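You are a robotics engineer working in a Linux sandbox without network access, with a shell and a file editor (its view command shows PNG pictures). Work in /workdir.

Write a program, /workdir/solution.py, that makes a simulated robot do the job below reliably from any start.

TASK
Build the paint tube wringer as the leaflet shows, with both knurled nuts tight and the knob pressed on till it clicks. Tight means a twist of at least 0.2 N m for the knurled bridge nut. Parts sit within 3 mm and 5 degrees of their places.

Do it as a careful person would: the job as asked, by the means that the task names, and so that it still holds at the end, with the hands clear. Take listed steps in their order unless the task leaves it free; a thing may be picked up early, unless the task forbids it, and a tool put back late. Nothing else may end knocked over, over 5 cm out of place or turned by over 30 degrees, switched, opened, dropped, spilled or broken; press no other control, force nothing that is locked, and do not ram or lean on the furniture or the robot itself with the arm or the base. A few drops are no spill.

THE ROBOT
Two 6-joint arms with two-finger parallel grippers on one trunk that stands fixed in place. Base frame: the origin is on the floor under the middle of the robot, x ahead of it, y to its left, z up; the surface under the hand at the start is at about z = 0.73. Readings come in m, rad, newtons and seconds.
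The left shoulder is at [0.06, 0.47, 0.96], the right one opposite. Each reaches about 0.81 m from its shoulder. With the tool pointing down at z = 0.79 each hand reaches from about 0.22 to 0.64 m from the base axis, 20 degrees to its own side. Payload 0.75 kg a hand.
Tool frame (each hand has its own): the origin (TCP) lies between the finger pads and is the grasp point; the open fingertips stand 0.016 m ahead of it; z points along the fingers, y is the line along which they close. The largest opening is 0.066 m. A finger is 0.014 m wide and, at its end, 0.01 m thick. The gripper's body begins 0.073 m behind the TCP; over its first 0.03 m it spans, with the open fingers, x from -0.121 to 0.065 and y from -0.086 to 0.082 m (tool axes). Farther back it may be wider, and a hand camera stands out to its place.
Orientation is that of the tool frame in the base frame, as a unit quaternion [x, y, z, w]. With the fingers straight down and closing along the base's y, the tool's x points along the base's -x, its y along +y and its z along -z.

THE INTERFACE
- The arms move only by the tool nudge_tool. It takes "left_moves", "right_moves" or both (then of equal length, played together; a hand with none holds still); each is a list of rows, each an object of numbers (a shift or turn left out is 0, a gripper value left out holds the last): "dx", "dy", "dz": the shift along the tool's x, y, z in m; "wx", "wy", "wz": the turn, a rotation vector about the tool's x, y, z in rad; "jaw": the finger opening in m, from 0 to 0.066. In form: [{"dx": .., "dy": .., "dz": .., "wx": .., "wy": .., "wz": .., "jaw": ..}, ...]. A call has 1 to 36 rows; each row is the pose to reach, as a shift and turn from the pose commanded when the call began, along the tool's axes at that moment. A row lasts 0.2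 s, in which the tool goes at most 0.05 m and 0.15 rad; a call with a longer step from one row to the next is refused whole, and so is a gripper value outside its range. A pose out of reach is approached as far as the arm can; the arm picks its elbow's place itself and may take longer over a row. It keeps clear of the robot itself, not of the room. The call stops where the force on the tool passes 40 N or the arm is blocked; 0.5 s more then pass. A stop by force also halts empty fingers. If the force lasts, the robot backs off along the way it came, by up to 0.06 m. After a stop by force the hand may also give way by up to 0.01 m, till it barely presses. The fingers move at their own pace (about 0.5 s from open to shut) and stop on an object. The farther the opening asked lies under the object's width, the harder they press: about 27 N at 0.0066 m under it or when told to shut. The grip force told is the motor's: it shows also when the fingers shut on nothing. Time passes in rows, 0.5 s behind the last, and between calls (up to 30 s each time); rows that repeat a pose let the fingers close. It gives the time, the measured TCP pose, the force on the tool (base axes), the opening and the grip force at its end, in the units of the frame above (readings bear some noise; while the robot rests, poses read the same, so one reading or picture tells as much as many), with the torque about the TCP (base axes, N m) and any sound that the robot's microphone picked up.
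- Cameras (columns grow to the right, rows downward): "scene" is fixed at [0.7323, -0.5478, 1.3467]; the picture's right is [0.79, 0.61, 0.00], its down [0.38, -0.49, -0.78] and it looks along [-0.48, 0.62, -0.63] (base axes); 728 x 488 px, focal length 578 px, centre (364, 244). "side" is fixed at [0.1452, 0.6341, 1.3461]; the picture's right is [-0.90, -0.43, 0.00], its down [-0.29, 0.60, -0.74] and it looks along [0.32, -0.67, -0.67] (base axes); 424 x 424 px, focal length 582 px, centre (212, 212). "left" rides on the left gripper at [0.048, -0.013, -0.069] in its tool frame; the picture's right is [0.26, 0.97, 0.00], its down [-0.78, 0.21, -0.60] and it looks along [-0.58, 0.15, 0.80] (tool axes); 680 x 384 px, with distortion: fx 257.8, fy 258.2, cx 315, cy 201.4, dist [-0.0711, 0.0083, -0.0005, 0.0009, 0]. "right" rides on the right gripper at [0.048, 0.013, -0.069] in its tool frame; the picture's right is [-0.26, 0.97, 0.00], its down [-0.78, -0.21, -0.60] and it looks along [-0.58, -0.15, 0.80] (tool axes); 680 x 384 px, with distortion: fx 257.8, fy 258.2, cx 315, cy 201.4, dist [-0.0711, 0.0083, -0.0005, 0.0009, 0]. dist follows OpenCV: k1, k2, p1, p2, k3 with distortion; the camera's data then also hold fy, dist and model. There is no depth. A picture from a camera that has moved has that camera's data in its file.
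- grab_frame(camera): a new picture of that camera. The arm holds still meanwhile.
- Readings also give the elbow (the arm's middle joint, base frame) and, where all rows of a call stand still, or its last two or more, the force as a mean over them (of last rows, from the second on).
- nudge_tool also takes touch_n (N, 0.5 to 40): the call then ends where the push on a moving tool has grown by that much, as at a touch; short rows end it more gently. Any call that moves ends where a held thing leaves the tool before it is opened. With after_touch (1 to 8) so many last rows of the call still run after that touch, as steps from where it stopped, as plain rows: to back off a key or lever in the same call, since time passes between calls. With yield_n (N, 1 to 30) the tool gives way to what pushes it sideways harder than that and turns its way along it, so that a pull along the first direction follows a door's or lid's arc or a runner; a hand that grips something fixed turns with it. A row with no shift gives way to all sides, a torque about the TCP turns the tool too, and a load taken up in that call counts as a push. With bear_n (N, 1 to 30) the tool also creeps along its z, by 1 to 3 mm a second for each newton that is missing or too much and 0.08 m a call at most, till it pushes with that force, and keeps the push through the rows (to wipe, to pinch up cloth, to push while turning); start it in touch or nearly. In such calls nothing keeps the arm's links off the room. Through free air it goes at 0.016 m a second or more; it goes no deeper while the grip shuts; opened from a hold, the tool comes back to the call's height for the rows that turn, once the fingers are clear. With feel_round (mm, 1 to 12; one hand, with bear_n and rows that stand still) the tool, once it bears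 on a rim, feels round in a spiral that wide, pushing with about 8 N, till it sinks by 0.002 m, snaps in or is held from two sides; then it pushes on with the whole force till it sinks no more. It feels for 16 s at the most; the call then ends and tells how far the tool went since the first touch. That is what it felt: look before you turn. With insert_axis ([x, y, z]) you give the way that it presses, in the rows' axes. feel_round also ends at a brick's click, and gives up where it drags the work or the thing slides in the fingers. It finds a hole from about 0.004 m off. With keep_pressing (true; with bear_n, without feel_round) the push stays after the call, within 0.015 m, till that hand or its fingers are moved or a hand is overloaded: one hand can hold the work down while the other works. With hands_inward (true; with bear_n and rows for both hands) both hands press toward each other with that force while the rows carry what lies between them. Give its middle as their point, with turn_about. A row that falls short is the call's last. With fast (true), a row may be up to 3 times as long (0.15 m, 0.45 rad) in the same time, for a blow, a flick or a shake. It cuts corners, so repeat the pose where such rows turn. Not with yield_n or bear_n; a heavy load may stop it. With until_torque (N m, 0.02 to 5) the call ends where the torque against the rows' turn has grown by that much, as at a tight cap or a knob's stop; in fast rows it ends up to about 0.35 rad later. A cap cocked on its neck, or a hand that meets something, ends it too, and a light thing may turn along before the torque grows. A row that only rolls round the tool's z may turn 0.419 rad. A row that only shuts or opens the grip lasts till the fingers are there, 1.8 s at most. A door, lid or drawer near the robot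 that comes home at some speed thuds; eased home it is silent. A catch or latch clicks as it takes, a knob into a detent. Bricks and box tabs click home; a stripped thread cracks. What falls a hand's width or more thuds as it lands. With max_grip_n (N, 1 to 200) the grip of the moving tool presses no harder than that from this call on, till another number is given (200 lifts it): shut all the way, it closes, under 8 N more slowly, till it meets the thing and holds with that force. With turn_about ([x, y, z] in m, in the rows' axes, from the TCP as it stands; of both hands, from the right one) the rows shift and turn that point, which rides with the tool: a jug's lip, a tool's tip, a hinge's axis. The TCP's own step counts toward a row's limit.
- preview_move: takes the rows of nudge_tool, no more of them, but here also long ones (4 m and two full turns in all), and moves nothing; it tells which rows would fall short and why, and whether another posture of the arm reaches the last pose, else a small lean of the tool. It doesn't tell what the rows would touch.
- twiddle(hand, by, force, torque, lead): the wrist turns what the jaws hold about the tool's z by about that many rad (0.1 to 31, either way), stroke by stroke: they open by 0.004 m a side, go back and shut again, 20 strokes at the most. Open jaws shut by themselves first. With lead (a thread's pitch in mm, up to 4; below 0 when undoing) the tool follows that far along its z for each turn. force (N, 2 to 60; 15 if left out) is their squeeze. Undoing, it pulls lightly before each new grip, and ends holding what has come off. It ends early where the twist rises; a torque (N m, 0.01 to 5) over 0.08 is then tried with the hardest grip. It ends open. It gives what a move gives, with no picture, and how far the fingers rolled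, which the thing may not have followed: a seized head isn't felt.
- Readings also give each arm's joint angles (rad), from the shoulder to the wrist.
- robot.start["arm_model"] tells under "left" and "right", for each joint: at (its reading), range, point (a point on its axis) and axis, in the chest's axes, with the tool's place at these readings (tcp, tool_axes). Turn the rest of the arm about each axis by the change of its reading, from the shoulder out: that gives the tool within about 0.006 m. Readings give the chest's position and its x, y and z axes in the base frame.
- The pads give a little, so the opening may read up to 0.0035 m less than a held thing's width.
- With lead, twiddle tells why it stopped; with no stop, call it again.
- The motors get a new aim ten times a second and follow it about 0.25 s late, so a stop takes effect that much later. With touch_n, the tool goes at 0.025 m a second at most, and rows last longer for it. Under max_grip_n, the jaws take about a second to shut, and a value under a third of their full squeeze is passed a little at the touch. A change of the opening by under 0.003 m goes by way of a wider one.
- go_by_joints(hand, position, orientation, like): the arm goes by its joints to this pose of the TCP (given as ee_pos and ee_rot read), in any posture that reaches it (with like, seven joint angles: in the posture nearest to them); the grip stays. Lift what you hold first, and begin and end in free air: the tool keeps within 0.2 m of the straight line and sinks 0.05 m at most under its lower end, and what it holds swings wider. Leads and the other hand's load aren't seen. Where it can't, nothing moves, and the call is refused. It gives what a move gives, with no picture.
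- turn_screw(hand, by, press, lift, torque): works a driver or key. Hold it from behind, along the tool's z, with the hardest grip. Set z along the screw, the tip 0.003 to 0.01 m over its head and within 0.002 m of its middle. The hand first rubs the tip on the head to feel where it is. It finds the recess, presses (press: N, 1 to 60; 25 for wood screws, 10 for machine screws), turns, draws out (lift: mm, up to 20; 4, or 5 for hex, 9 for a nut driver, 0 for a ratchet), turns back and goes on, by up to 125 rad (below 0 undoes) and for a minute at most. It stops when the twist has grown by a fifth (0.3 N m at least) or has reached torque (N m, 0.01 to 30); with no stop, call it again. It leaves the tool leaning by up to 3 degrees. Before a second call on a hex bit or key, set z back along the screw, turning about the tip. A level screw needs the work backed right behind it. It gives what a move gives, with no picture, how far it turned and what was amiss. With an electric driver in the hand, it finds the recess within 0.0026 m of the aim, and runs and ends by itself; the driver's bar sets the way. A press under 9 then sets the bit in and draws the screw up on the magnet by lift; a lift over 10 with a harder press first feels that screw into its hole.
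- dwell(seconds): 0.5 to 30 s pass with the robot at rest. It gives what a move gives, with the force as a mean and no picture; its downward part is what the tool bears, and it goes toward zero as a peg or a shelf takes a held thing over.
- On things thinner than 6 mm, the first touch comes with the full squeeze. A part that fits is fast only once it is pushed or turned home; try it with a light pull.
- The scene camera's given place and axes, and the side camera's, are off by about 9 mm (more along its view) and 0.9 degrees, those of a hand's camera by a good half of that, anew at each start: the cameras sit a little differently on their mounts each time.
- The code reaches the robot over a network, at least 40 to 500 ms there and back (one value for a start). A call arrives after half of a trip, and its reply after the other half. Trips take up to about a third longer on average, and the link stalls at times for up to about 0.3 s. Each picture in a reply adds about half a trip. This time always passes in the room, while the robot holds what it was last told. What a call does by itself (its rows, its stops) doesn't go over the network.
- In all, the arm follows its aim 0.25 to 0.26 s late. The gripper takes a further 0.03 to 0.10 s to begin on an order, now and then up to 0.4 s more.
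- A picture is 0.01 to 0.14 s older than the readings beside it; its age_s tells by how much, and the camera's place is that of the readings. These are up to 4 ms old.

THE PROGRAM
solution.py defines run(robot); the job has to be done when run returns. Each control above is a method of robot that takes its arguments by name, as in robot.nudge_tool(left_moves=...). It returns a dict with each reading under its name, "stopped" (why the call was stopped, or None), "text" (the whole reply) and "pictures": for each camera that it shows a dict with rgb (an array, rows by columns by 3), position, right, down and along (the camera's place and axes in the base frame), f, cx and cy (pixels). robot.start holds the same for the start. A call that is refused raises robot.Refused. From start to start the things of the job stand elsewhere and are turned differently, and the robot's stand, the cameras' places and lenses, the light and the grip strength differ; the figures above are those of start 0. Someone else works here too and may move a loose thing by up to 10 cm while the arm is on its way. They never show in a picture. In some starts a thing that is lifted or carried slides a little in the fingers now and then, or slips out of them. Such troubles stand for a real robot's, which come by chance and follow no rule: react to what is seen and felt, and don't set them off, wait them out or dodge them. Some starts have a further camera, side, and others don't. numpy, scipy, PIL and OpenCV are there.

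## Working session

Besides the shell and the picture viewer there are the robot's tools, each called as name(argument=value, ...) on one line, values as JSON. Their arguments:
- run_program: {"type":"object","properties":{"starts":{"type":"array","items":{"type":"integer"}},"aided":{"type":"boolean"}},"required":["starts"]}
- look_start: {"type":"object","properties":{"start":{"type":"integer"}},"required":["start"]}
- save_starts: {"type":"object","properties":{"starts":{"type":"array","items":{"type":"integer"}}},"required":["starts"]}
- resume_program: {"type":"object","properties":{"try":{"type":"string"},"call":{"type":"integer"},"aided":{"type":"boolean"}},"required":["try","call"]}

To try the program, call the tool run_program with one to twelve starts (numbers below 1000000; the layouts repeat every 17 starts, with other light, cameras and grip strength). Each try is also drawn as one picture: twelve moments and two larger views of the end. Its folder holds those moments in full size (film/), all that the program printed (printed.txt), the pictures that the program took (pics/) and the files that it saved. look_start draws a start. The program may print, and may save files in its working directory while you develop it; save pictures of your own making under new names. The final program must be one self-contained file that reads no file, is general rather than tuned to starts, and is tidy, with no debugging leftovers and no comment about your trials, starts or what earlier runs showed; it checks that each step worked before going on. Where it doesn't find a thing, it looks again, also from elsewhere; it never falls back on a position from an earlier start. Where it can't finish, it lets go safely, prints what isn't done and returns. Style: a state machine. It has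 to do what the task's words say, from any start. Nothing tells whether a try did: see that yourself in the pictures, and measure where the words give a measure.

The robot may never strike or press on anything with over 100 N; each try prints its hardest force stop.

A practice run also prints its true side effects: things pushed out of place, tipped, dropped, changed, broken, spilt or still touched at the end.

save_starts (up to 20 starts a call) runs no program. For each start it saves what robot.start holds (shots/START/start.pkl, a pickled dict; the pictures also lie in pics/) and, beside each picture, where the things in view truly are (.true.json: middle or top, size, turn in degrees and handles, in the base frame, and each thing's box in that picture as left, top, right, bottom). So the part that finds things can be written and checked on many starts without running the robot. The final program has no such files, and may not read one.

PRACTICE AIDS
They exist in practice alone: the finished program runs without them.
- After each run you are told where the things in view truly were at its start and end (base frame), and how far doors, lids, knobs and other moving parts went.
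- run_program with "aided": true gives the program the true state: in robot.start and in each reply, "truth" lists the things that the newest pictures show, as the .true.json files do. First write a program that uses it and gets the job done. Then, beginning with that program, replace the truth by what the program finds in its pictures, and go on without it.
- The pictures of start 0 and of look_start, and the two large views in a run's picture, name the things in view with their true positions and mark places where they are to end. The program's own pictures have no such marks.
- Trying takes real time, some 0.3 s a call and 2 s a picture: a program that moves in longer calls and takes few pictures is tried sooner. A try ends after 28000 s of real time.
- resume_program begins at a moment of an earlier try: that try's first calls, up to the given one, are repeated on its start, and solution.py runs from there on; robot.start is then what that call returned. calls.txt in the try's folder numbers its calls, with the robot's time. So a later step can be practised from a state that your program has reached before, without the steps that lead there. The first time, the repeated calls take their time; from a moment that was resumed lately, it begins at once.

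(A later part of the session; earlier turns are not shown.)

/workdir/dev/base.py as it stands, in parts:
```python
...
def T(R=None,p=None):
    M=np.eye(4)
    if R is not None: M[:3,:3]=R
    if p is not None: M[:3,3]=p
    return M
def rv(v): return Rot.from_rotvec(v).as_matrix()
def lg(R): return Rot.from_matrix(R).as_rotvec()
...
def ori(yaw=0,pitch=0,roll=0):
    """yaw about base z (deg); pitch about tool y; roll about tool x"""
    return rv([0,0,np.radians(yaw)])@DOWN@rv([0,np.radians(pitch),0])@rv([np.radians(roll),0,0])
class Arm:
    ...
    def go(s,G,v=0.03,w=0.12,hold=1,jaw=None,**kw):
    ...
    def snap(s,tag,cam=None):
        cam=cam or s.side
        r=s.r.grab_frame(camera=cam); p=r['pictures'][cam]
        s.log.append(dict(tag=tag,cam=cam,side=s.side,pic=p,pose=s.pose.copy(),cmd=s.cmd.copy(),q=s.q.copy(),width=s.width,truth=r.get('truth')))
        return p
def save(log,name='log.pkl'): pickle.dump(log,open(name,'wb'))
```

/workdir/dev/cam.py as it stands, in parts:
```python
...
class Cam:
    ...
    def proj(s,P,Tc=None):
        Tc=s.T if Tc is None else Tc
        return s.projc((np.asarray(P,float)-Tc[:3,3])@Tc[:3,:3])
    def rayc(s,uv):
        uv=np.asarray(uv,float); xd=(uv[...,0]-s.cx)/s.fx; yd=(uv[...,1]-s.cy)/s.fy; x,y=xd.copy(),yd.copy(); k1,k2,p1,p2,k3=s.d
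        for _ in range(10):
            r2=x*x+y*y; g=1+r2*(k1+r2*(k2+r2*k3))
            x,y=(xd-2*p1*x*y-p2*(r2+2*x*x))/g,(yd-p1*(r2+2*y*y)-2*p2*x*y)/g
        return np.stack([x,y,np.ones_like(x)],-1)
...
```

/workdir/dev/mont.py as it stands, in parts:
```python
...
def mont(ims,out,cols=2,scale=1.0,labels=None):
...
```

View /workdir/v/a.png

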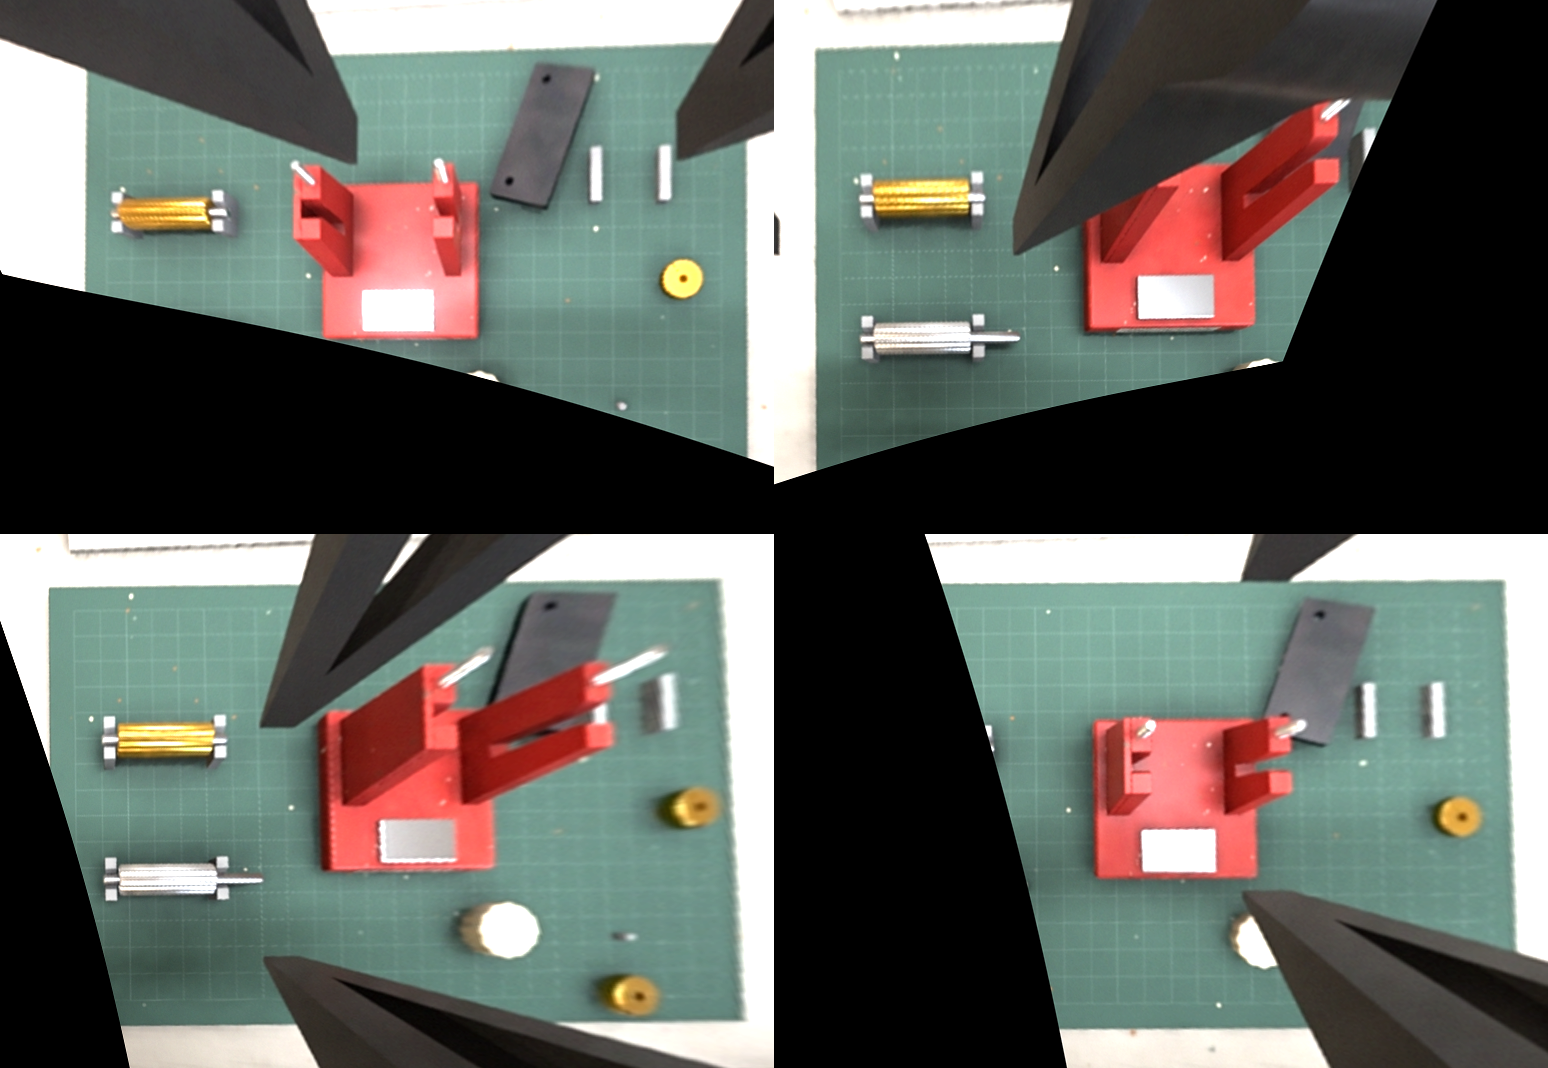

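```bash
cd /workdir; cat > dev/grid.py <<'EOF'
from cam import *
MZ=0.738; HX,HY=0.17,0.26
def chroma(rgb):
    f=cv2.GaussianBlur(rgb.astype(np.float32),(0,0),0.8); s=f.sum(2)+12
    return f,s
def green(rgb):
    f,s=chroma(rgb)
    return ((f[...,1]-f[...,0])/s>0.035)&((f[...,1]-f[...,2])/s>0.005)
def samp(img,uv):
    sh=uv.shape[:-1]; m=uv.reshape(-1,1,2).astype(np.float32)
    n=len(m); pad=(-n)%256
    m=np.concatenate([m,np.zeros((pad,1,2),np.float32)]).reshape(-1,256,2)
    o=cv2.remap(img,m,None,cv2.INTER_LINEAR,borderMode=cv2.BORDER_CONSTANT)
    return o.reshape((n+pad,)+img.shape[2:])[:n].reshape(sh+img.shape[2:])
def step(Tc,x): return T(rv(x[3:])@Tc[:3,:3],Tc[:3,3]+x[:3])
def diff(A,B): return np.r_[A[:3,3]-B[:3,3],lg(A[:3,:3]@B[:3,:3].T)]
def solve(c,fun,prior,sig,scale,iters=4):
    for _ in range(iters):
        r=fun(c.T); J=np.stack([(fun(step(c.T,e*1e-5))-r)/1e-5 for e in np.eye(6)],1)
        w=1/(1+(r/scale)**2)/scale**2
        H=J.T@(J*w[:,None])+np.diag(1/sig**2); g=J.T@(w*r)+diff(c.T,prior)/sig**2
        c.T=step(c.T,-np.linalg.solve(H,g))
    return fun(c.T),H
def outline_pts(c):
    g=green(c.rgb); g=cv2.morphologyEx(g.astype(np.uint8),cv2.MORPH_OPEN,np.ones((3,3)))
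    n,lab,st,_=cv2.connectedComponentsWithStats(g); g=(st[lab,4]>300)&(g>0)
    f,s=chroma(c.rgb); lvl=np.median(s[g])
    table=(s>1.5*lvl)&(f[...,0]<1.45*f[...,2])&~g
    near=cv2.dilate(table.astype(np.uint8),np.ones((7,7)))>0
    edge=g&~(cv2.erode(g.astype(np.uint8),np.ones((3,3)))>0)&near
    v,u=np.nonzero(edge); return np.c_[u,v][::2].astype(float)
def fit_outline(c,M,prior,sig):
    uv=outline_pts(c); d=c.rayc(uv)
    def fun(Tc):
        D=d@Tc[:3,:3].T; o=Tc[:3,3]-[M[0],M[1],0]; out=[]
        for ax,h in((0,HX),(1,HY)):
            for sg in(1,-1):
                z=MZ-(0.008 if sg*o[ax]>h else 0); t=(z-o[2])/np.minimum(D[:,2],-1e-3)
                out.append((sg*(o[ax]+t*D[:,ax])-h)/t*c.fx)
        return np.max(out,0)
    for sc in(30,15,8,4,2): r,H=solve(c,fun,prior,sig,sc,3)
    return (np.abs(r)<2).sum(),len(r)
GX=np.arange(-0.15,0.151,0.02); GY=np.arange(-0.24,0.241,0.02)
SEG=np.array([[[x,y,0],[0,0.02,0]] for x in GX for y in GY[:-1]]+[[[x,y,0],[0.02,0,0]] for x in GX[:-1] for y in GY])
def grid_meas(c,M,R):
    if not hasattr(c,'lum'):
        c.lum=np.log(c.rgb.astype(np.float32).sum(2)+20); c.g=cv2.erode(green(c.rgb).astype(np.uint8),np.ones((3,3))).astype(np.float32)
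    P=SEG[:,0,None]+SEG[:,1,None]*np.linspace(0.12,0.88,13)[None,:,None]+[M[0],M[1],MZ]
    Q=(P[:,6]-c.T[:3,3])@c.T[:3,:3]; uv=c.proj(P)
    t=uv[:,-1]-uv[:,0]; L=np.linalg.norm(t,axis=1); n=np.c_[-t[:,1],t[:,0]]/(L[:,None]+1e-9)
    gap=np.abs(((c.proj(P[:,6]+SEG[:,1][:,[1,0,2]])-uv[:,6])*n).sum(1))
    ok=(Q[:,2]>0.03)&(Q[:,2]>0.45*np.linalg.norm(Q,axis=1))&(samp(c.g,uv[:,6])>0.9)&(L>5)&(gap>7)
    P,uv,n,gap,L=P[ok],uv[ok],n[ok],gap[ok],L[ok]
    if len(P)==0: return P[:,6],uv[:,6],n,L
    o=np.arange(-R-3,R+3.01,0.5); S=uv[:,:,None]+o[None,None,:,None]*n[:,None,None]
    I=samp(c.lum,S); G=samp(c.g,S)>0.99
    I=cv2.GaussianBlur(I.reshape(-1,len(o)),(7,1),1.2).reshape(I.shape)
    D=np.minimum(I[...,5:-5]-I[...,10:],I[...,5:-5]-I[...,:-10])*0.5+0.25*(2*I[...,5:-5]-I[...,10:]-I[...,:-10]); V=G[...,5:-5]&G[...,10:]&G[...,:-10]; o=o[5:-5]
    cnt=V.sum(1); D=(np.clip(D,-0.15,0.15)*V).sum(1)/np.maximum(cnt,1)*(cnt>=7)*(np.abs(o)[None]<0.5*gap[:,None])
    k=np.clip(D[:,1:-1].argmax(1)+1,1,len(o)-2); i=np.arange(len(k)); a,b,e=D[i,k-1],D[i,k],D[i,k+1]
    off=o[k]+0.5*0.5*(a-e)/np.minimum(a-2*b+e,-1e-9); good=(b>0.008)&(b>=a)&(b>=e)&(a>0)&(e>0)
    return P[good,6],(uv[:,6]+off[:,None]*n)[good],n[good],b[good]
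def fit_grid(c,M,prior,sig,Rs=(6,4,2,2)):
    for R in Rs:
        P,q,n,b=grid_meas(c,M,R)
        fun=lambda Tc:((c.proj(P,Tc)-q)*n).sum(1)
        r,H=solve(c,fun,prior,sig,R/3 if R>2 else 0.35)
    c.meas=(P,q,n,b,r); c.H=H
    return (np.abs(r)<0.5).sum(),len(r),np.median(np.abs(r)) if len(r) else 9
EOF
cat > /tmp/a.py <<'EOF'
import sys; sys.path.insert(0,'/workdir/dev')
from grid import *; from mont import mont
np.set_printoptions(precision=2,suppress=True,linewidth=150)
log=pickle.load(open('/workdir/runs/003_start4/log.pkl','rb'))
ims=[];M=(0.39,0.08)
sig=np.r_[[0.01]*3,[0.07]*3]
for i,e in enumerate(log):
    t=time.time()
    c=Cam(e['pic']); a=fit_outline(c,M,c.T0,sig); T1=c.T.copy(); b=fit_grid(c,M,c.T0,sig)
    d=diff(c.T,c.T0); d1=diff(c.T,T1)
    print(i,e['cam'],a,b[:2],round(b[2],2),d[:3]*1e3,np.degrees(d[3:]),'|',d1[:3]*1e3,np.degrees(d1[3:]),round(time.time()-t,2))
    im=cv2.resize(c.rgb[...,::-1],None,fx=1,fy=1)
    P,q,n,bb,r=c.meas
    for p,rr in zip(q,r): cv2.circle(im,tuple(map(int,np.round(p))),1,(0,255,0) if abs(rr)<0.5 else (0,0,255),-1)
    ims.append(im)
mont([ims[i] for i in (0,8,24,25,26,27,33,37)],'/workdir/v/a.png')
EOF
python3 /tmp/a.py
```

```text
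0 right (np.int64(361), 566) (np.int64(306), 312) 0.14 [-4.29 -2.35  7.22] [ 2.4  -0.54  0.09] | [ 0.54 -2.39 -4.95] [0.32 0.06 0.18] 0.09
1 right (np.int64(372), 586) (np.int64(302), 310) 0.14 [-5.42 -3.85  0.54] [1.43 0.15 0.05] | [ 1.35 -2.17 -4.55] [0.32 0.18 0.09] 0.08
2 right (np.int64(353), 588) (np.int64(306), 313) 0.13 [-5.27 -3.93  0.36] [1.44 0.13 0.03] | [ 0.86 -1.96 -4.43] [0.29 0.15 0.1 ] 0.08
3 right (np.int64(367), 576) (np.int64(303), 308) 0.16 [-5.58 -4.14  0.21] [1.43 0.14 0.02] | [ 0.69 -1.79 -4.38] [0.27 0.12 0.1 ] 0.08
4 right (np.int64(369), 580) (np.int64(296), 303) 0.15 [-4.59 -2.88 -4.78] [0.38 0.81 0.08] | [ 0.23 -0.87 -4.01] [0.17 0.1  0.08] 0.07
5 right (np.int64(378), 539) (np.int64(284), 293) 0.15 [-3.8  -1.4   1.19] [1.37 0.14 0.1 ] | [ 0.18 -1.16 -3.95] [0.19 0.08 0.08] 0.08
6 right (np.int64(384), 548) (np.int64(292), 297) 0.14 [-3.36 -0.84 13.21] [ 3.66 -1.26  0.05] | [ 0.44 -0.39 -3.66] [0.1  0.15 0.04] 0.07
7 right (np.int64(383), 550) (np.int64(286), 292) 0.16 [-4.68 -3.07  0.53] [1.42 0.14 0.03] | [ 0.31 -0.29 -3.47] [0.1  0.14 0.01] 0.07
8 right (np.int64(316), 461) (np.int64(56), 120) 0.59 [-5.4  17.26 16.88] [-0.28  1.68 -1.19] | [ 5.61  4.94 -0.5 ] [-0.84  0.96 -0.19] 0.05
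9 right (np.int64(310), 450) (np.int64(50), 74) 0.22 [-45.1   34.01  47.45] [ 0.8   0.52 -0.46] | [0.57 1.37 1.06] [-0.42  0.03  0.31] 0.08
10 right (np.int64(333), 606) (np.int64(38), 82) 0.71 [-33.09  14.53  23.53] [ 1.24 -0.25 -0.9 ] | [ 2.95  2.07 -0.83] [-0.51  0.28 -0.69] 0.1
11 right (np.int64(302), 462) (np.int64(114), 210) 0.45 [ -6.1  -12.17   2.71] [3.41 0.07 0.  ] | [ -8.18 -26.53 -12.86] [ 3.52 -2.35  2.06] 0.08
12 right (np.int64(393), 561) (np.int64(307), 314) 0.12 [-0.62 -3.57 -1.  ] [ 1.64 -0.22 -0.27] | [-0.37  2.69 -2.14] [-0.32  0.14 -0.12] 0.08
13 right (np.int64(504), 647) (np.int64(226), 233) 0.12 [-7.59 -2.81  0.32] [ 1.5   0.18 -0.22] | [ 1.28 -0.01 -3.58] [ 0.05  0.24 -0.1 ] 0.08
14 right (np.int64(341), 515) (np.int64(202), 206) 0.1 [-9.76  2.22  1.11] [ 1.8   0.32 -0.13] | [-0.16 -1.4  -3.46] [ 0.29 -0.07 -0.08] 0.1
15 right (np.int64(424), 624) (np.int64(263), 272) 0.12 [-7.22  5.13  0.75] [ 2.02  0.4  -0.11] | [-1.32 -0.57 -2.98] [ 0.19 -0.26 -0.08] 0.1
16 right (np.int64(408), 605) (np.int64(267), 272) 0.13 [-7.06  5.06  0.85] [ 2.05  0.4  -0.08] | [-1.6  -0.17 -2.93] [ 0.15 -0.28 -0.03] 0.1
17 right (np.int64(411), 598) (np.int64(265), 268) 0.13 [-6.34  6.26  1.27] [ 2.03  0.36 -0.08] | [-1.67 -0.22 -2.81] [ 0.17 -0.31 -0.05] 0.1
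18 right (np.int64(416), 632) (np.int64(201), 209) 0.13 [-6.77  5.97  0.67] [ 1.96  0.3  -0.53] | [-1.21  0.63 -1.77] [ 0.07 -0.3   0.04] 0.1
19 right (np.int64(428), 555) (np.int64(34), 60) 0.19 [-25.12  12.3   20.65] [ 1.61  0.19 -0.57] | [ 2.43 -2.89  0.49] [ 0.28  0.2  -0.02] 0.08
20 right (np.int64(427), 508) (np.int64(218), 222) 0.13 [-8.89 -0.9   1.32] [ 1.63  0.25 -0.12] | [ 0.69 -0.93 -3.12] [ 0.25  0.16 -0.09] 0.1
21 right (np.int64(420), 513) (np.int64(225), 227) 0.13 [-9.12 -1.35  1.17] [ 1.61  0.25 -0.14] | [ 0.22 -0.89 -2.99] [ 0.25  0.09 -0.06] 0.1
22 right (np.int64(285), 458) (np.int64(212), 215) 0.14 [-9.28 -1.01 -8.12] [ 0.03  1.57 -0.13] | [ 0.48 -2.15 -2.4 ] [0.27 0.03 0.07] 0.1
23 right (np.int64(220), 310) (np.int64(189), 197) 0.12 [-2.29 -2.7   0.56] [ 1.46  0.87 -0.58] | [ 2.76  1.95 -1.58] [-0.23  0.3  -0.09] 0.1
24 left (np.int64(278), 494) (np.int64(80), 180) 0.64 [-44.29   1.06  -5.14] [-0.37 -5.08 -0.82] | [-12.13   4.7  -14.25] [-0.85 -2.54  0.37] 0.11
25 left (np.int64(327), 574) (np.int64(49), 128) 0.74 [-33.23  -3.16  -0.45] [ 0.38 -3.21 -0.88] | [-1.32  3.66 -9.32] [-0.22 -1.41  0.49] 0.11
26 left (np.int64(429), 801) (np.int64(320), 327) 0.12 [-5.38  6.1   2.39] [ 0.19 -1.29 -0.54] | [ 1.62 -0.44 -3.01] [ 0.05  0.14 -0.11] 0.11
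27 left (np.int64(272), 742) (np.int64(201), 202) 0.14 [-5.1  45.95  2.52] [ 0.2  -1.16 -0.63] | [-5.49 -9.03 -1.85] [ 1.64 -0.62  2.35] 0.11
28 left (np.int64(301), 396) (np.int64(186), 187) 0.13 [-6.96 -5.83  1.97] [ 1.15 -0.64 -0.48] | [-6.03  3.23 -3.  ] [-0.75 -0.83 -0.53] 0.1
29 left (np.int64(287), 373) (np.int64(130), 137) 0.16 [-6.5  -5.46  2.44] [ 1.08 -0.46 -0.54] | [-12.2    1.52   1.01] [-0.99 -1.27 -1.16] 0.08
30 left (np.int64(473), 703) (np.int64(287), 289) 0.11 [-5.03  5.59  3.19] [ 0.3  -1.16 -0.5 ] | [-0.14 -0.31 -3.2 ] [ 0.02 -0.02 -0.14] 0.09
31 left (np.int64(341), 582) (np.int64(62), 117) 0.43 [-13.91 -11.08  17.61] [ 2.24 -0.98  0.5 ] | [ 4.4  -6.8   2.91] [ 0.61  0.73 -0.5 ] 0.09
32 left (np.int64(372), 478) (np.int64(313), 321) 0.11 [-6.04  5.2   2.61] [ 0.28 -1.4  -0.3 ] | [-0.2  -3.76 -4.14] [ 0.32 -0.04  0.  ] 0.09
33 left (np.int64(410), 489) (np.int64(290), 294) 0.11 [-5.73  5.45  2.67] [ 0.25 -1.32 -0.42] | [-0.2  -2.41 -2.98] [ 0.23 -0.05 -0.05] 0.09
34 left (np.int64(420), 543) (np.int64(207), 214) 0.11 [-5.16  5.33  2.78] [ 0.25 -1.3  -0.41] | [ 0.24 -1.9  -2.5 ] [ 0.23  0.04 -0.07] 0.09
35 left (np.int64(414), 589) (np.int64(276), 282) 0.13 [0.37 7.29 3.14] [-0.23 -1.03 -0.46] | [ 0.01 -1.7  -2.48] [ 0.2  -0.07 -0.  ] 0.13
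36 left (np.int64(292), 540) (np.int64(55), 132) 0.68 [ 4.38 20.47 32.04] [-3.49  4.64 -3.33] | [-0.8  -2.76 -4.31] [ 0.1  -0.04  0.74] 0.11
37 left (np.int64(389), 691) (np.int64(257), 268) 0.16 [-6.62 -5.99  1.76] [ 0.99 -0.69 -0.41] | [ 0.01  1.53 -2.4 ] [-0.18  0.1  -0.11] 0.1
38 left (np.int64(468), 599) (np.int64(256), 259) 0.13 [-1.42 -8.62  1.8 ] [ 0.84 -0.14 -0.43] | [-0.15  1.68 -2.74] [-0.26  0.05 -0.01] 0.1
39 left (np.int64(402), 623) (np.int64(243), 250) 0.14 [ 4.89 -7.19  2.35] [ 0.39  0.12 -0.37] | [-0.84  1.22 -2.66] [-0.22 -0.14 -0.02] 0.09
```

```bash
cd /workdir; cat > dev/kin.py <<'EOF'
from base import *
L1,A1,L2,L3=0.3059,0.1959,0.300,0.1998
SG={'left':-1,'right':1}
def shoulder(side): return np.array([0.06,-0.47*SG[side],0.96])
def Rz(a): c,s=np.cos(a),np.sin(a); return np.array([[c,-s,0],[s,c,0],[0,0,1]])
def Ry(a): c,s=np.cos(a),np.sin(a); return np.array([[c,0,s],[0,1,0],[-s,0,c]])
def chain(side,q):
    """q: six geometric angles (azimuth, shoulder, elbow, forearm roll, wrist pitch, wrist roll)"""
    S=shoulder(side); R1=Rz(q[0]); E=S+R1@Ry(q[1]+A1)[:,2]*L1; R3=R1@Ry(q[1]+q[2]); W=E+R3[:,2]*L2
    R4=R3@Rz(q[3]); R5=R4@Ry(q[4]); R6=R5@Rz(q[5])
    return T(R6,W+R6[:,2]*L3),[S,S,E,W,W,W],[R1[:,2],R1[:,1],R1[:,1],R3[:,2],R4[:,1],R5[:,2]]
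def fk(side,q): return chain(side,q)[0]
def geo(side,j): s=SG[side]; return np.array([s*j[0],j[1],j[3],s*j[4],j[5],s*j[6]])
def reach(side,G): return np.linalg.norm(G[:3,3]-G[:3,2]*L3-shoulder(side))
def ik(side,G):
    d=G[:3,3]-G[:3,2]*L3-shoulder(side); D=min(np.linalg.norm(d),L1+L2-1e-6); az=np.arctan2(d[1],d[0]); th=np.arctan2(np.hypot(d[0],d[1]),d[2])
    a=np.arccos((L1*L1+D*D-L2*L2)/(2*L1*D)); b=np.arccos((L2*L2+D*D-L1*L1)/(2*L2*D))
    q2=th-a-A1; q3=th+b-q2; M=(Rz(az)@Ry(q2+q3)).T@G[:3,:3]
    return np.array([az,q2,q3,np.arctan2(M[1,2],M[0,2]),np.arccos(np.clip(M[2,2],-1,1)),np.arctan2(M[2,1],-M[2,0])])
def ok(side,G,lim=0.595):
    q=ik(side,G); return reach(side,G)<lim and q[1]<1.2 and q[4]<2.15 and abs(q[5])<3.0 and q[4]>0.2
EOF
cat > solution.py <<'EOF'
import sys; sys.path.insert(0,'/workdir/dev')
from kin import *
def run(robot):
    log=[]; L=Arm(robot,'left',log); R=Arm(robot,'right',log)
    tr={t['name']:t for t in robot.start['truth']}
    M=np.array(tr['wringer work mat']['centre']); M[2]=0
    rng=np.random.default_rng(1)
    for A,B in((L,R),(R,L)):
        s=-SG[A.side]
        B.go(T(ori(0),[0.3,-0.45*s,1.03]))
        n=0
        while n<22:
            p=M+[rng.uniform(-0.16,0.06),s*rng.uniform(-0.15,0.25),rng.uniform(0.88,1.02)]
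            yaw=rng.uniform(-150,60)*s
            lean=rng.normal(0,0.25,3)*[1,1,0]*(n>=10)
            G=T(rv(lean)@ori(yaw),p)
            if not ok(A.side,G,0.59) or p[0]<0.27 or np.linalg.norm(lean)>0.6: continue
            if abs(ik(A.side,G)[5]-ik(A.side,A.cmd)[5])>2.5: continue
            look=p+G[:3,:3]@[-0.3,0,0.95]*(p[2]-0.74)
            if abs(look[0]-M[0])>0.12 or abs(look[1]-M[1])>0.2: continue
            A.go(G,hold=1); A.snap(f'{n}'); n+=1
            if n%5==0: A.go(G,hold=3); A.snap('again')
    save(log)
EOF
```

```text
(no output)
```

run_program(starts=[0,3,5,11,13,15], aided=true)

```text
start 0: the program ran to its end; ended at 184 s after 106 calls; force stops 0; side effects: none; picture: runs/004_start0/film.png
truly, at the start (base frame, m): steel drive roller middle [0.329, 0.193, 0.753], turned 0.0 degrees; brass roller middle [0.429, 0.205, 0.753], turned 0.0 degrees; black bridge middle [0.416, -0.229, 0.742], turned 139.0 degrees; knurled bridge nut middle [0.492, 0.107, 0.745], turned -39.0 degrees; knurled bridge nut middle [0.276, -0.217, 0.745], turned -24.0 degrees; cream knob middle [0.283, 0.055, 0.749], turned -48.0 degrees; wringer frame middle [0.392, 0.03, 0.784], turned -90.0 degrees; wringer work mat middle [0.39, 0.03, 0.743], turned -90.0 degrees; wringer leaflet middle [0.701, -0.055, 0.863], turned -95.0 degrees
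truly, at the end (base frame, m): steel drive roller middle [0.329, 0.193, 0.753], turned 0.0 degrees; brass roller middle [0.429, 0.205, 0.753], turned 0.0 degrees; black bridge middle [0.416, -0.229, 0.742], turned 139.0 degrees; knurled bridge nut middle [0.492, 0.107, 0.745], turned -39.0 degrees; knurled bridge nut middle [0.276, -0.217, 0.745], turned -24.0 degrees; cream knob middle [0.283, 0.055, 0.749], turned -48.0 degrees; wringer frame middle [0.392, 0.03, 0.784], turned -90.0 degrees; wringer work mat middle [0.39, 0.03, 0.743], turned -90.0 degrees; wringer leaflet middle [0.701, -0.055, 0.863], turned -95.0 degrees

start 3: the program ran to its end; ended at 181 s after 106 calls; force stops 0; side effects: none; picture: runs/004_start3/film.png
truly, at the start (base frame, m): steel drive roller middle [0.28, 0.193, 0.753], turned 0.0 degrees; brass roller middle [0.38, 0.205, 0.753], turned 0.0 degrees; black bridge middle [0.46, 0.037, 0.745], turned 67.0 degrees; knurled bridge nut middle [0.214, -0.218, 0.745], turned -92.0 degrees; knurled bridge nut middle [0.303, -0.12, 0.745], turned 69.0 degrees; cream knob middle [0.397, -0.085, 0.749], turned -129.0 degrees; wringer frame middle [0.343, 0.03, 0.784], turned -90.0 degrees; wringer work mat middle [0.34, 0.03, 0.743], turned -90.0 degrees; wringer leaflet middle [0.637, 0.118, 0.863], turned -89.0 degrees
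truly, at the end (base frame, m): steel drive roller middle [0.28, 0.193, 0.753], turned 0.0 degrees; brass roller middle [0.38, 0.205, 0.753], turned 0.0 degrees; black bridge middle [0.46, 0.037, 0.745], turned 67.0 degrees; knurled bridge nut middle [0.214, -0.218, 0.745], turned -92.0 degrees; knurled bridge nut middle [0.303, -0.12, 0.745], turned 69.0 degrees; cream knob middle [0.397, -0.085, 0.749], turned -129.0 degrees; wringer frame middle [0.343, 0.03, 0.784], turned -90.0 degrees; wringer work mat middle [0.34, 0.03, 0.743], turned -90.0 degrees

start 5: the program ran to its end; ended at 165 s after 106 calls; force stops 0; side effects: none; picture: runs/004_start5/film.png
truly, at the start (base frame, m): steel drive roller middle [0.28, 0.293, 0.753], turned 0.0 degrees; brass roller middle [0.38, 0.305, 0.753], turned 0.0 degrees; black bridge middle [0.373, -0.01, 0.747], turned -79.0 degrees; knurled bridge nut middle [0.476, -0.028, 0.745], turned 47.0 degrees; knurled bridge nut middle [0.278, -0.016, 0.745], turned -6.0 degrees; cream knob middle [0.298, -0.143, 0.744], turned -23.0 degrees; wringer frame middle [0.343, 0.13, 0.784], turned -90.0 degrees; wringer work mat middle [0.34, 0.13, 0.743], turned -90.0 degrees; wringer leaflet middle [0.652, 0.098, 0.863], turned -96.0 degrees
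truly, at the end (base frame, m): steel drive roller middle [0.28, 0.293, 0.753], turned 0.0 degrees; brass roller middle [0.38, 0.305, 0.753], turned 0.0 degrees; black bridge middle [0.373, -0.01, 0.747], turned -79.0 degrees; knurled bridge nut middle [0.476, -0.028, 0.745], turned 47.0 degrees; knurled bridge nut middle [0.278, -0.016, 0.745], turned -6.0 degrees; cream knob middle [0.298, -0.143, 0.744], turned -23.0 degrees; wringer frame middle [0.343, 0.13, 0.784], turned -90.0 degrees; wringer work mat middle [0.34, 0.13, 0.743], turned -90.0 degrees; wringer leaflet middle [0.652, 0.098, 0.863], turned -96.0 degrees

start 11: the program ran to its end; ended at 142 s after 106 calls; force stops 0; side effects: none; picture: runs/004_start11/film.png
truly, at the start (base frame, m): steel drive roller middle [0.43, 0.143, 0.753], turned 0.0 degrees; brass roller middle [0.53, 0.155, 0.753], turned 0.0 degrees; black bridge middle [0.509, -0.171, 0.746], turned 122.0 degrees; knurled bridge nut middle [0.599, -0.097, 0.745], turned 52.0 degrees; knurled bridge nut middle [0.347, -0.053, 0.745], turned 133.0 degrees; cream knob middle [0.597, -0.182, 0.749], turned -157.0 degrees; wringer frame middle [0.493, -0.02, 0.784], turned -90.0 degrees; wringer work mat middle [0.49, -0.02, 0.743], turned -90.0 degrees
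truly, at the end (base frame, m): steel drive roller middle [0.43, 0.143, 0.753], turned 0.0 degrees; brass roller middle [0.53, 0.155, 0.753], turned 0.0 degrees; black bridge middle [0.509, -0.171, 0.746], turned 122.0 degrees; knurled bridge nut middle [0.599, -0.097, 0.745], turned 52.0 degrees; knurled bridge nut middle [0.347, -0.053, 0.745], turned 133.0 degrees; cream knob middle [0.597, -0.182, 0.749], turned -157.0 degrees; wringer frame middle [0.493, -0.02, 0.784], turned -90.0 degrees; wringer work mat middle [0.49, -0.02, 0.743], turned -90.0 degrees; wringer leaflet middle [0.799, -0.039, 0.863], turned -85.0 degrees

start 13: the program ran to its end; ended at 163 s after 106 calls; force stops 0; side effects: none; picture: runs/004_start13/film.png
truly, at the start (base frame, m): steel drive roller middle [0.33, 0.243, 0.753], turned 0.0 degrees; brass roller middle [0.43, 0.255, 0.753], turned 0.0 degrees; black bridge middle [0.486, -0.179, 0.743], turned 178.0 degrees; knurled bridge nut middle [0.375, -0.178, 0.745], turned -135.0 degrees; knurled bridge nut middle [0.53, 0.004, 0.745], turned 105.0 degrees; cream knob middle [0.323, -0.112, 0.749], turned -116.0 degrees; wringer frame middle [0.393, 0.08, 0.784], turned -90.0 degrees; wringer work mat middle [0.39, 0.08, 0.743], turned -90.0 degrees; wringer leaflet middle [0.709, 0.126, 0.863], turned -80.0 degrees
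truly, at the end (base frame, m): steel drive roller middle [0.33, 0.243, 0.753], turned 0.0 degrees; brass roller middle [0.43, 0.255, 0.753], turned 0.0 degrees; black bridge middle [0.486, -0.179, 0.743], turned 178.0 degrees; knurled bridge nut middle [0.375, -0.178, 0.745], turned -135.0 degrees; knurled bridge nut middle [0.53, 0.004, 0.745], turned 105.0 degrees; cream knob middle [0.323, -0.112, 0.749], turned -116.0 degrees; wringer frame middle [0.393, 0.08, 0.784], turned -90.0 degrees; wringer work mat middle [0.39, 0.08, 0.743], turned -90.0 degrees; wringer leaflet middle [0.709, 0.126, 0.863], turned -80.0 degrees

start 15: the program ran to its end; ended at 151 s after 106 calls; force stops 0; side effects: none; picture: runs/004_start15/film.png
truly, at the start (base frame, m): steel drive roller middle [0.38, 0.143, 0.753], turned 0.0 degrees; brass roller middle [0.48, 0.155, 0.753], turned 0.0 degrees; black bridge middle [0.496, -0.248, 0.747], turned 14.0 degrees; knurled bridge nut middle [0.54, -0.098, 0.745], turned 62.0 degrees; knurled bridge nut middle [0.438, -0.129, 0.745], turned -52.0 degrees; cream knob middle [0.305, -0.291, 0.744], turned -115.0 degrees; wringer frame middle [0.443, -0.02, 0.784], turned -90.0 degrees; wringer work mat middle [0.44, -0.02, 0.743], turned -90.0 degrees; wringer leaflet middle [0.746, -0.029, 0.863], turned -86.0 degrees
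truly, at the end (base frame, m): steel drive roller middle [0.38, 0.143, 0.753], turned 0.0 degrees; brass roller middle [0.48, 0.155, 0.753], turned 0.0 degrees; black bridge middle [0.496, -0.248, 0.747], turned 14.0 degrees; knurled bridge nut middle [0.54, -0.098, 0.745], turned 62.0 degrees; knurled bridge nut middle [0.438, -0.129, 0.745], turned -52.0 degrees; cream knob middle [0.305, -0.291, 0.744], turned -115.0 degrees; wringer frame middle [0.443, -0.02, 0.784], turned -90.0 degrees; wringer work mat middle [0.44, -0.02, 0.743], turned -90.0 degrees; wringer leaflet middle [0.746, -0.029, 0.863], turned -86.0 degrees
```

```bash
cd /workdir; cat >> dev/grid.py <<'EOF'
def ridge_points(c):
    g=cv2.erode(green(c.rgb).astype(np.uint8),np.ones((7,7)))>0
    lum=np.log(c.rgb.astype(np.float32).sum(2)+20); a=cv2.GaussianBlur(lum,(0,0),0.9); r=(a-cv2.GaussianBlur(lum,(0,0),2.2))*g
    r=np.clip(r,-0.03,0.03); gx=cv2.Sobel(r,-1,1,0); gy=cv2.Sobel(r,-1,0,1)
    xx,xy,yy=[cv2.GaussianBlur(k,(0,0),3) for k in(gx*gx,gx*gy,gy*gy)]
    coh=np.hypot(xx-yy,2*xy)/(xx+yy+1e-9); th=0.5*np.arctan2(2*xy,xx-yy)
    v,u=np.nonzero(g&(coh>0.55)&(r>0.004))
    k=slice(None,None,max(1,len(u)//4000)); u,v=u[k],v[k]
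    uv=np.c_[u,v].astype(float); t=np.c_[-np.sin(th[v,u]),np.cos(th[v,u])]
    d=c.rayc(uv); m=np.cross(d,c.rayc(uv+t)); return d,m/np.linalg.norm(m,axis=1,keepdims=True)
def lock(c,M):
    d,m=ridge_points(c); R=c.T[:3,:3].copy()
    if len(d)<100: return False
    for sc in(0.1,0.1,0.05,0.05,0.03,0.03,0.02,0.02):
        w_=m@R.T; fam=(np.abs(w_[:,1])<np.abs(w_[:,0])).astype(int); e=np.eye(3)[fam]; r=(w_*e).sum(1); J=np.cross(w_,e); w=1/(1+(r/sc)**2)**2
        R=rv(-np.linalg.solve(J.T@(J*w[:,None])+1e-3*np.eye(3),J.T@(w*r)))@R
    D=d@R.T; keep=(np.abs(r)<0.08)&(D[:,2]<-0.45*np.linalg.norm(D,axis=1)); D=D[keep]; fam=fam[keep]
    a=np.where(fam==1,D[:,0],D[:,1])/-D[:,2]
    if min((fam==0).sum(),(fam==1).sum())<20: return False
    hs=c.T[2,3]-MZ+np.arange(-0.03,0.03,0.0005); Z=np.exp(2j*np.pi*hs[:,None]*a[None]/0.02)
    zx,zy=Z[:,fam==1].mean(1),Z[:,fam==0].mean(1); k=(np.abs(zx)+np.abs(zy)).argmax()
    p=np.array([M[0]+0.01-np.angle(zx[k])*0.02/2/np.pi,M[1]-np.angle(zy[k])*0.02/2/np.pi,MZ+hs[k]])
    p[:2]+=0.02*np.round((c.T[:2,3]-p[:2])/0.02)
    c.T=T(R,p); return True
def cell(c,M,prior,sp):
    g=cv2.erode(green(c.rgb).astype(np.uint8),np.ones((3,3)))>0; f,s=chroma(c.rgb)
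    table=(s>1.5*np.median(s[g]))&(f[...,0]<1.45*f[...,2])&~g
    X,Y=np.meshgrid(np.arange(-0.24,0.2401,0.02),np.arange(-0.33,0.3301,0.02),indexing='ij')
    o=np.array([[i,j] for i in(-5,0,5) for j in(-5,0,5)])*1e-3
    P=np.stack([X[...,None]+o[:,0]+M[0],Y[...,None]+o[:,1]+M[1],X[...,None]*o[:,0]*0+MZ],-1)
    uv=c.proj(P); front=((P-c.T[:3,3])@c.T[:3,2]>0.03)
    G=(samp(g.astype(np.float32),uv)*front).mean(2); W=(samp(table.astype(np.float32),uv)*front).mean(2)
    best=[]
    for i in range(-3,4):
        for j in range(-3,4):
            ins=(np.abs(X+0.02*i)<HX)&(np.abs(Y+0.02*j)<HY); dp=c.T[:2,3]+[0.02*i,0.02*j]-prior[:2,3]
            best.append((((G-0.4*W)*ins).sum()-0.5*dp@dp/sp**2,i,j))
    best.sort(reverse=True); _,i,j=best[0]; c.T[:2,3]+=[0.02*i,0.02*j]
    return best[0][0]-best[1][0]
def locate(c,M,prior,sig):
    c.T=prior.copy()
    if not lock(c,M): return 0,0,9,0
    fit_grid(c,M,c.T.copy(),sig,(4,2)); m=cell(c,M,prior,0.025)
    return fit_grid(c,M,c.T.copy(),sig,(3,2,2))+(m,)
EOF
cat > /tmp/a.py <<'EOF'
import sys; sys.path.insert(0,'/workdir/dev')
from grid import *; from mont import mont
np.set_printoptions(precision=1,suppress=True,linewidth=150)
sig=np.r_[[0.01]*3,[0.07]*3]
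out={}
for run in ('003_start4','004_start0','004_start3','004_start5','004_start11','004_start13','004_start15'):
    log=pickle.load(open(f'/workdir/runs/{run}/log.pkl','rb'))
    M=[t['centre'] for e in log for t in e['truth'] if 'mat' in t['name']][0]
    res=[];t=time.time()
    for i,e in enumerate(log):
        c=Cam(e['pic']); b=locate(c,M,c.T0,sig); d=diff(c.T,c.T0)
        good=b[0]>0.85*b[1] and b[0]>60
        if not good or b[3]<1: print(run,i,e['cam'],np.array(b),d[:3]*1e3,np.degrees(d[3:]))
        res.append(dict(side=e['cam'],T=c.T,T0=c.T0,pose=e['pose'],cmd=e['cmd'],q=e['q'],good=good,d=d,H=getattr(c,'H',None),tag=e['tag']))
    for s in('left','right'):
        D=np.array([r['d'] for r in res if r['good'] and r['side']==s])*np.r_[[1e3]*3,[57.3]*3]; print(run,s,len(D),D.mean(0),D.std(0),round((time.time()-t)/len(log),2))
    out[run]=(M,res)
pickle.dump(out,open('/workdir/dev/poses.pkl','wb'))
EOF
python3 /tmp/a.py
```

```text
003_start4 0 right [111.  223.    0.5   2.2] [ -5.4 -20.9  14.6] [ 5.7 -0.5  0.7]
003_start4 1 right [110.  209.    0.5   2.4] [ -7.5 -23.    7.8] [ 4.9 -0.   0.5]
003_start4 2 right [111.  209.    0.5   2.1] [-11.7 -28.7   7.8] [ 6.  -0.8  0.6]
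003_start4 3 right [105.  217.    0.5   2.3] [ -6.  -22.3   7.7] [4.8 0.3 0.5]
003_start4 4 right [103.  202.    0.5   2.1] [-10.2 -25.8   3.1] [4.7 0.  0.7]
003_start4 6 right [101.  198.    0.4   2.5] [ -8.9 -15.6  20. ] [ 6.6 -2.   0.7]
003_start4 7 right [ 91.  190.    0.5   2.1] [ -3.1 -22.6  10.9] [5.4 0.8 0.6]
003_start4 8 right [ 64.  153.    0.6   4.6] [ -5.6 -11.    3.1] [3.2 0.1 0.5]
003_start4 11 right [117.  207.    0.4   6.1] [ -6.3 -12.1   2.5] [ 3.4  0.  -0. ]
003_start4 23 right [ 70.  143.    0.5   0.3] [-27.9  -9.6  -2.5] [ 2.4 -0.4  0.4]
003_start4 left 16 [-4.7  0.2  2.4  0.5 -0.9 -0.5] [3.2 5.8 0.4 0.4 0.4 0.1] 0.13
003_start4 right 14 [-6.6  0.3  0.   1.6  0.3 -0.2] [2.5 3.7 2.3 0.5 0.4 0.2] 0.13
004_start0 2 left [ 76.  155.    0.5   2.6] [-59.1 -11.2 -11.9] [ 0.7 -6.6 -2.3]
004_start0 8 left [ 45.  144.    0.9   0.1] [-20.9 -10.3  -8.4] [ 0.8 -4.7 -1.9]
004_start0 9 left [130.  256.    0.5   6.5] [ 4.8 25.2 -0.8] [-2.9 -0.6 -2.9]
004_start0 13 left [ 47.  155.    1.1   0.8] [ 8.2 65.1 -7.2] [-5.3 -1.2 -1.1]
004_start0 27 right [ 97.  209.    0.5   1.6] [  1.6 -17.3   8.2] [1.9 0.9 1.9]
004_start0 29 right [153.  295.    0.5   0.8] [ -3.1 -27.4   4.5] [3.1 0.  1.5]
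004_start0 32 right [143.  265.    0.4   2.6] [14.1 34.5  2.5] [-3.4  1.5  1.1]
004_start0 34 right [ 74.  194.    0.9   0.5] [-16.8 -45.7   9.3] [8.3 0.4 0.6]
004_start0 36 right [258.  276.    0.2   0. ] [ 3.5 -6.6  4.9] [-0.3  0.4  1.1]
004_start0 37 right [176.  271.    0.3   0. ] [ 10.9 -29.8   7. ] [0.4 1.7 1. ]
004_start0 46 right [113.  221.    0.5   0.1] [-28.3 -72.4  25.6] [ 7.6 -0.7  1.4]
004_start0 50 right [125.  240.    0.5   1.9] [-14.4 -17.2  -6.1] [ 3.2 -3.   0.8]
004_start0 left 22 [ 4.7 -2.3 -5.7 -0.4 -0.5 -2.4] [3.3 6.7 1.7 0.5 0.4 0.1] 0.15
004_start0 right 19 [ 2.2 -3.5  3.7 -0.2  0.   1.1] [3.1 2.5 0.8 0.2 0.4 0.1] 0.15
004_start3 2 left [151.  276.    0.4   5.4] [-10.1  26.5  -2.7] [-3.6  2.   1.8]
004_start3 4 left [ 58.  131.    0.6   3.3] [ -6.6 -84.4   6.9] [14.1  2.6  2. ]
004_start3 5 left [106.  183.    0.4   4.3] [ -6.3 -14.4   6.7] [2.5 2.8 1.8]
004_start3 6 left [103.  261.    0.7   4.8] [-4.6 37.9 13.6] [-4.9  3.2  0.9]
004_start3 7 left [ 71.  188.    0.7   4.9] [-6.3  9.9 -7.6] [-1.9  1.5  3.6]
004_start3 9 left [ 78.  201.    0.6   0.8] [-1.4 43.5  5.8] [-2.8  3.3  1.8]
004_start3 14 left [235.  238.    0.1   0.7] [ 7.9 14.1  1.6] [-1.2  3.1  1.6]
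004_start3 26 right [127.  219.    0.4   2.2] [ -0.9 -25.    9.5] [ 0.6 -0.6  2.3]
004_start3 27 right [ 44.  140.    0.9   3. ] [ 11.7 -42.4 -30.5] [ 3.3 -2.   1.3]
004_start3 38 right [ 92.  187.    0.5  10.3] [ -5.7 -47.5  -3.3] [ 1.3 -2.3  1. ]
004_start3 40 right [183.  315.    0.4   2.7] [ 5.9 36.3  5.6] [-5.9 -0.   1.5]
004_start3 45 right [196.  314.    0.4   5. ] [ -1.  -18.3   2.4] [-0.1 -0.8  1.8]
004_start3 48 right [ 74.  158.    0.5   3.3] [ 25.7 -44.3   4.1] [0.7 3.9 3.9]
004_start3 49 right [ 72.  162.    0.5   3.4] [ 24.5 -43.5   4.5] [0.6 3.7 3.9]
004_start3 left 20 [ 3.1 11.5  3.2 -0.   3.   1.9] [4.5 5.1 3.3 0.7 0.2 0.4] 0.12
004_start3 right 19 [ 4.9 -1.7  3.3 -2.8 -0.1  2.4] [2.5 7.3 1.9 0.3 0.3 0.4] 0.12
004_start5 7 left [135.  271.    0.5   0.3] [-8.6 17.   6.3] [-2.6 -3.1 -2.6]
004_start5 8 left [ 65.  153.    0.6   4.5] [-12.7   0.3  -9. ] [-0.1 -5.4  0.3]
004_start5 10 left [110.  211.    0.5   2.5] [20.2  3.4  9.1] [-0.2  1.1 -1.9]
004_start5 11 left [119.  204.    0.4   2.5] [20.3  3.3  9.2] [-0.2  1.2 -2. ]
004_start5 27 right [ 57.  158.    0.9   0.6] [ -3.7 -53.5  -1.4] [ 8.5 -0.7  0.6]
004_start5 32 right [ 81.  206.    0.6   4. ] [  2.3 -18.8  -5.4] [1.2 1.3 1.4]
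004_start5 33 right [ 86.  166.    0.5   5.2] [-39.6 -14.4  10.5] [-0.8 -5.1  1.2]
004_start5 34 right [ 95.  225.    0.6   4.5] [  6.  -13.6   0.2] [-0.1  2.1  1.4]
004_start5 40 right [ 72.  191.    0.7   2.9] [ 12.4 -29.   -1.9] [-1.   2.8  0.8]
004_start5 47 right [ 53.  147.    0.7   1.2] [  4.6 -59.    2.8] [1.4 1.3 1.1]
004_start5 48 right [ 91.  200.    0.6   1. ] [ 10.  -12.6   3.4] [-0.6  2.9  1.8]
004_start5 49 right [ 95.  196.    0.5   2.4] [  9.5 -11.5   3.1] [-0.9  2.7  1.7]
004_start5 left 22 [-2.5 -2.7  3.2 -0.  -2.8 -2.3] [4.2 3.  2.1 0.5 0.3 0.4] 0.13
004_start5 right 18 [ 2.  -5.4 -2.4 -1.5  0.3  1.5] [2.9 2.1 1.3 0.4 0.3 0.3] 0.13
004_start11 26 right [ 51.  124.    0.8   0.2] [ -5.2 -17.7 -13.3] [ 5.1 -0.9  0.6]
004_start11 36 right [ 89.  213.    0.6   4.2] [-32.7 -22.3 -20.2] [ 3.5 -2.7  1.8]
004_start11 37 right [ 95.  212.    0.6   4.2] [-31.6 -22.3 -19.3] [ 3.5 -2.5  1.8]
004_start11 38 right [171.  271.    0.4   7.8] [-7.7 -2.  -9.6] [ 1.2 -1.9  1.7]
004_start11 41 right [ 94.  162.    0.4   0.1] [ 12.1 -31.2  -4.2] [1.8 2.7 2.2]
004_start11 46 right [127.  243.    0.5   0.9] [-30.7  -8.4 -10.9] [ 1.6 -2.1  1.6]
004_start11 left 26 [ 5.2 -0.6 -5.6  0.3  1.7 -1.1] [3.9 6.7 1.3 0.3 0.2 0.3] 0.14
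004_start11 right 20 [-3.7  3.4 -8.1 -0.8 -1.1  1.5] [1.4 2.4 0.9 0.4 0.3 0.2] 0.14
004_start13 3 left [ 89.  209.    0.6   0.5] [-45.2 -50.3   2.5] [ 7.7 -5.6  1.2]
004_start13 13 left [109.  209.    0.4   2.8] [15.  23.7  0.5] [ 2.1  2.6 -0.8]
004_start13 14 left [ 68.  171.    0.8   3.5] [-31.   34.9 -20.7] [-2.7 -3.  -1.8]
004_start13 26 right [165.  167.    0.1   0.9] [ 5.   2.6 -7.6] [-1.8 -2.7  7.2]
004_start13 28 right [305.  310.    0.1   0.2] [ 5.1  5.2 -7.9] [-1.1 -2.9  7.1]
004_start13 29 right [157.  271.    0.4   2.6] [  2.2 -18.1  -6.8] [ 1.8 -3.5  6.7]
004_start13 30 right [122.  228.    0.5   2.1] [-28.8 -28.   -3. ] [ 3.4 -5.1  6.6]
004_start13 31 right [116.  226.    0.5   2.3] [-27.8 -29.8  -2.1] [ 3.8 -5.   6.6]
004_start13 32 right [150.  244.    0.3   2.8] [ -8.4 -20.8  -2.7] [ 2.4 -4.8  6.3]
004_start13 36 right [294.  300.    0.1   0.9] [ 5.8  4.6 -8.1] [-1.3 -2.8  7.3]
004_start13 37 right [295.  302.    0.1   0.4] [ 5.8  4.7 -8.1] [-1.3 -2.8  7.3]
004_start13 38 right [152.  270.    0.4   0.3] [ -4.4 -13.2  -6.7] [ 1.6 -5.3  6.7]
004_start13 45 right [ 75.  187.    0.6   3.4] [-14.5 -54.1  -5.5] [ 1.8 -6.8  4.6]
004_start13 47 right [125.  247.    0.5   2.9] [-25.3 -13.3 -15.8] [ 1.8 -7.1  6.4]
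004_start13 48 right [ 84.  155.    0.4   0.6] [ 3.1 -1.6 -7.2] [ 0.1 -2.   6.6]
004_start13 49 right [ 88.  158.    0.4   0.6] [ 3.3 -1.6 -7.5] [ 0.1 -1.9  6.6]
004_start13 left 23 [-1.2 -0.1 -3.7  3.2 -1.4 -1.2] [3.7 3.9 2.9 0.5 0.6 0.5] 0.15
004_start13 right 17 [ 3.   7.1 -6.2 -1.5 -2.7  6.8] [3.1 3.6 1.9 0.7 0.8 0.5] 0.15
004_start15 7 left [ 58.  139.    0.7   4. ] [  5.3 -43.2  -3.6] [8.7 0.3 2.2]
004_start15 10 left [136.  257.    0.5   8.2] [ 6.7 21.4  1. ] [-1.3  0.3  1.3]
004_start15 12 left [ 91.  200.    0.6   5.1] [-24.7   2.5  -8.3] [ 0.7 -4.3  1.5]
004_start15 20 left [ 39.  133.    0.8   0.2] [-24.1  -4.9  10.1] [ 3.  -2.6  3. ]
004_start15 36 right [175.  301.    0.4   7.9] [-4.1 -8.1 -1.7] [ 5.   0.9 -4.1]
004_start15 37 right [192.  293.    0.4   7.9] [-4.5 -6.8 -1.7] [ 4.7  0.8 -4.1]
004_start15 38 right [ 80.  139.    0.4   3. ] [  1.5 -25.6  -6.8] [ 9.9  1.9 -3.8]
004_start15 39 right [225.  233.    0.1   0.3] [-1.9 -3.2 -4.3] [ 4.5 -0.4 -4.7]
004_start15 46 right [ 92.  228.    0.6   0.3] [-11.9 -55.9 -23.3] [11.2  0.1 -3.6]
004_start15 left 22 [ 5.1  2.  -3.9  1.1  0.6  1.4] [1.6 3.3 0.9 0.4 0.4 0.2] 0.12
004_start15 right 22 [-4.4 -2.3 -3.8  3.9  0.4 -3.5] [1.2 1.4 2.5 0.5 0.6 0.7] 0.12
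```

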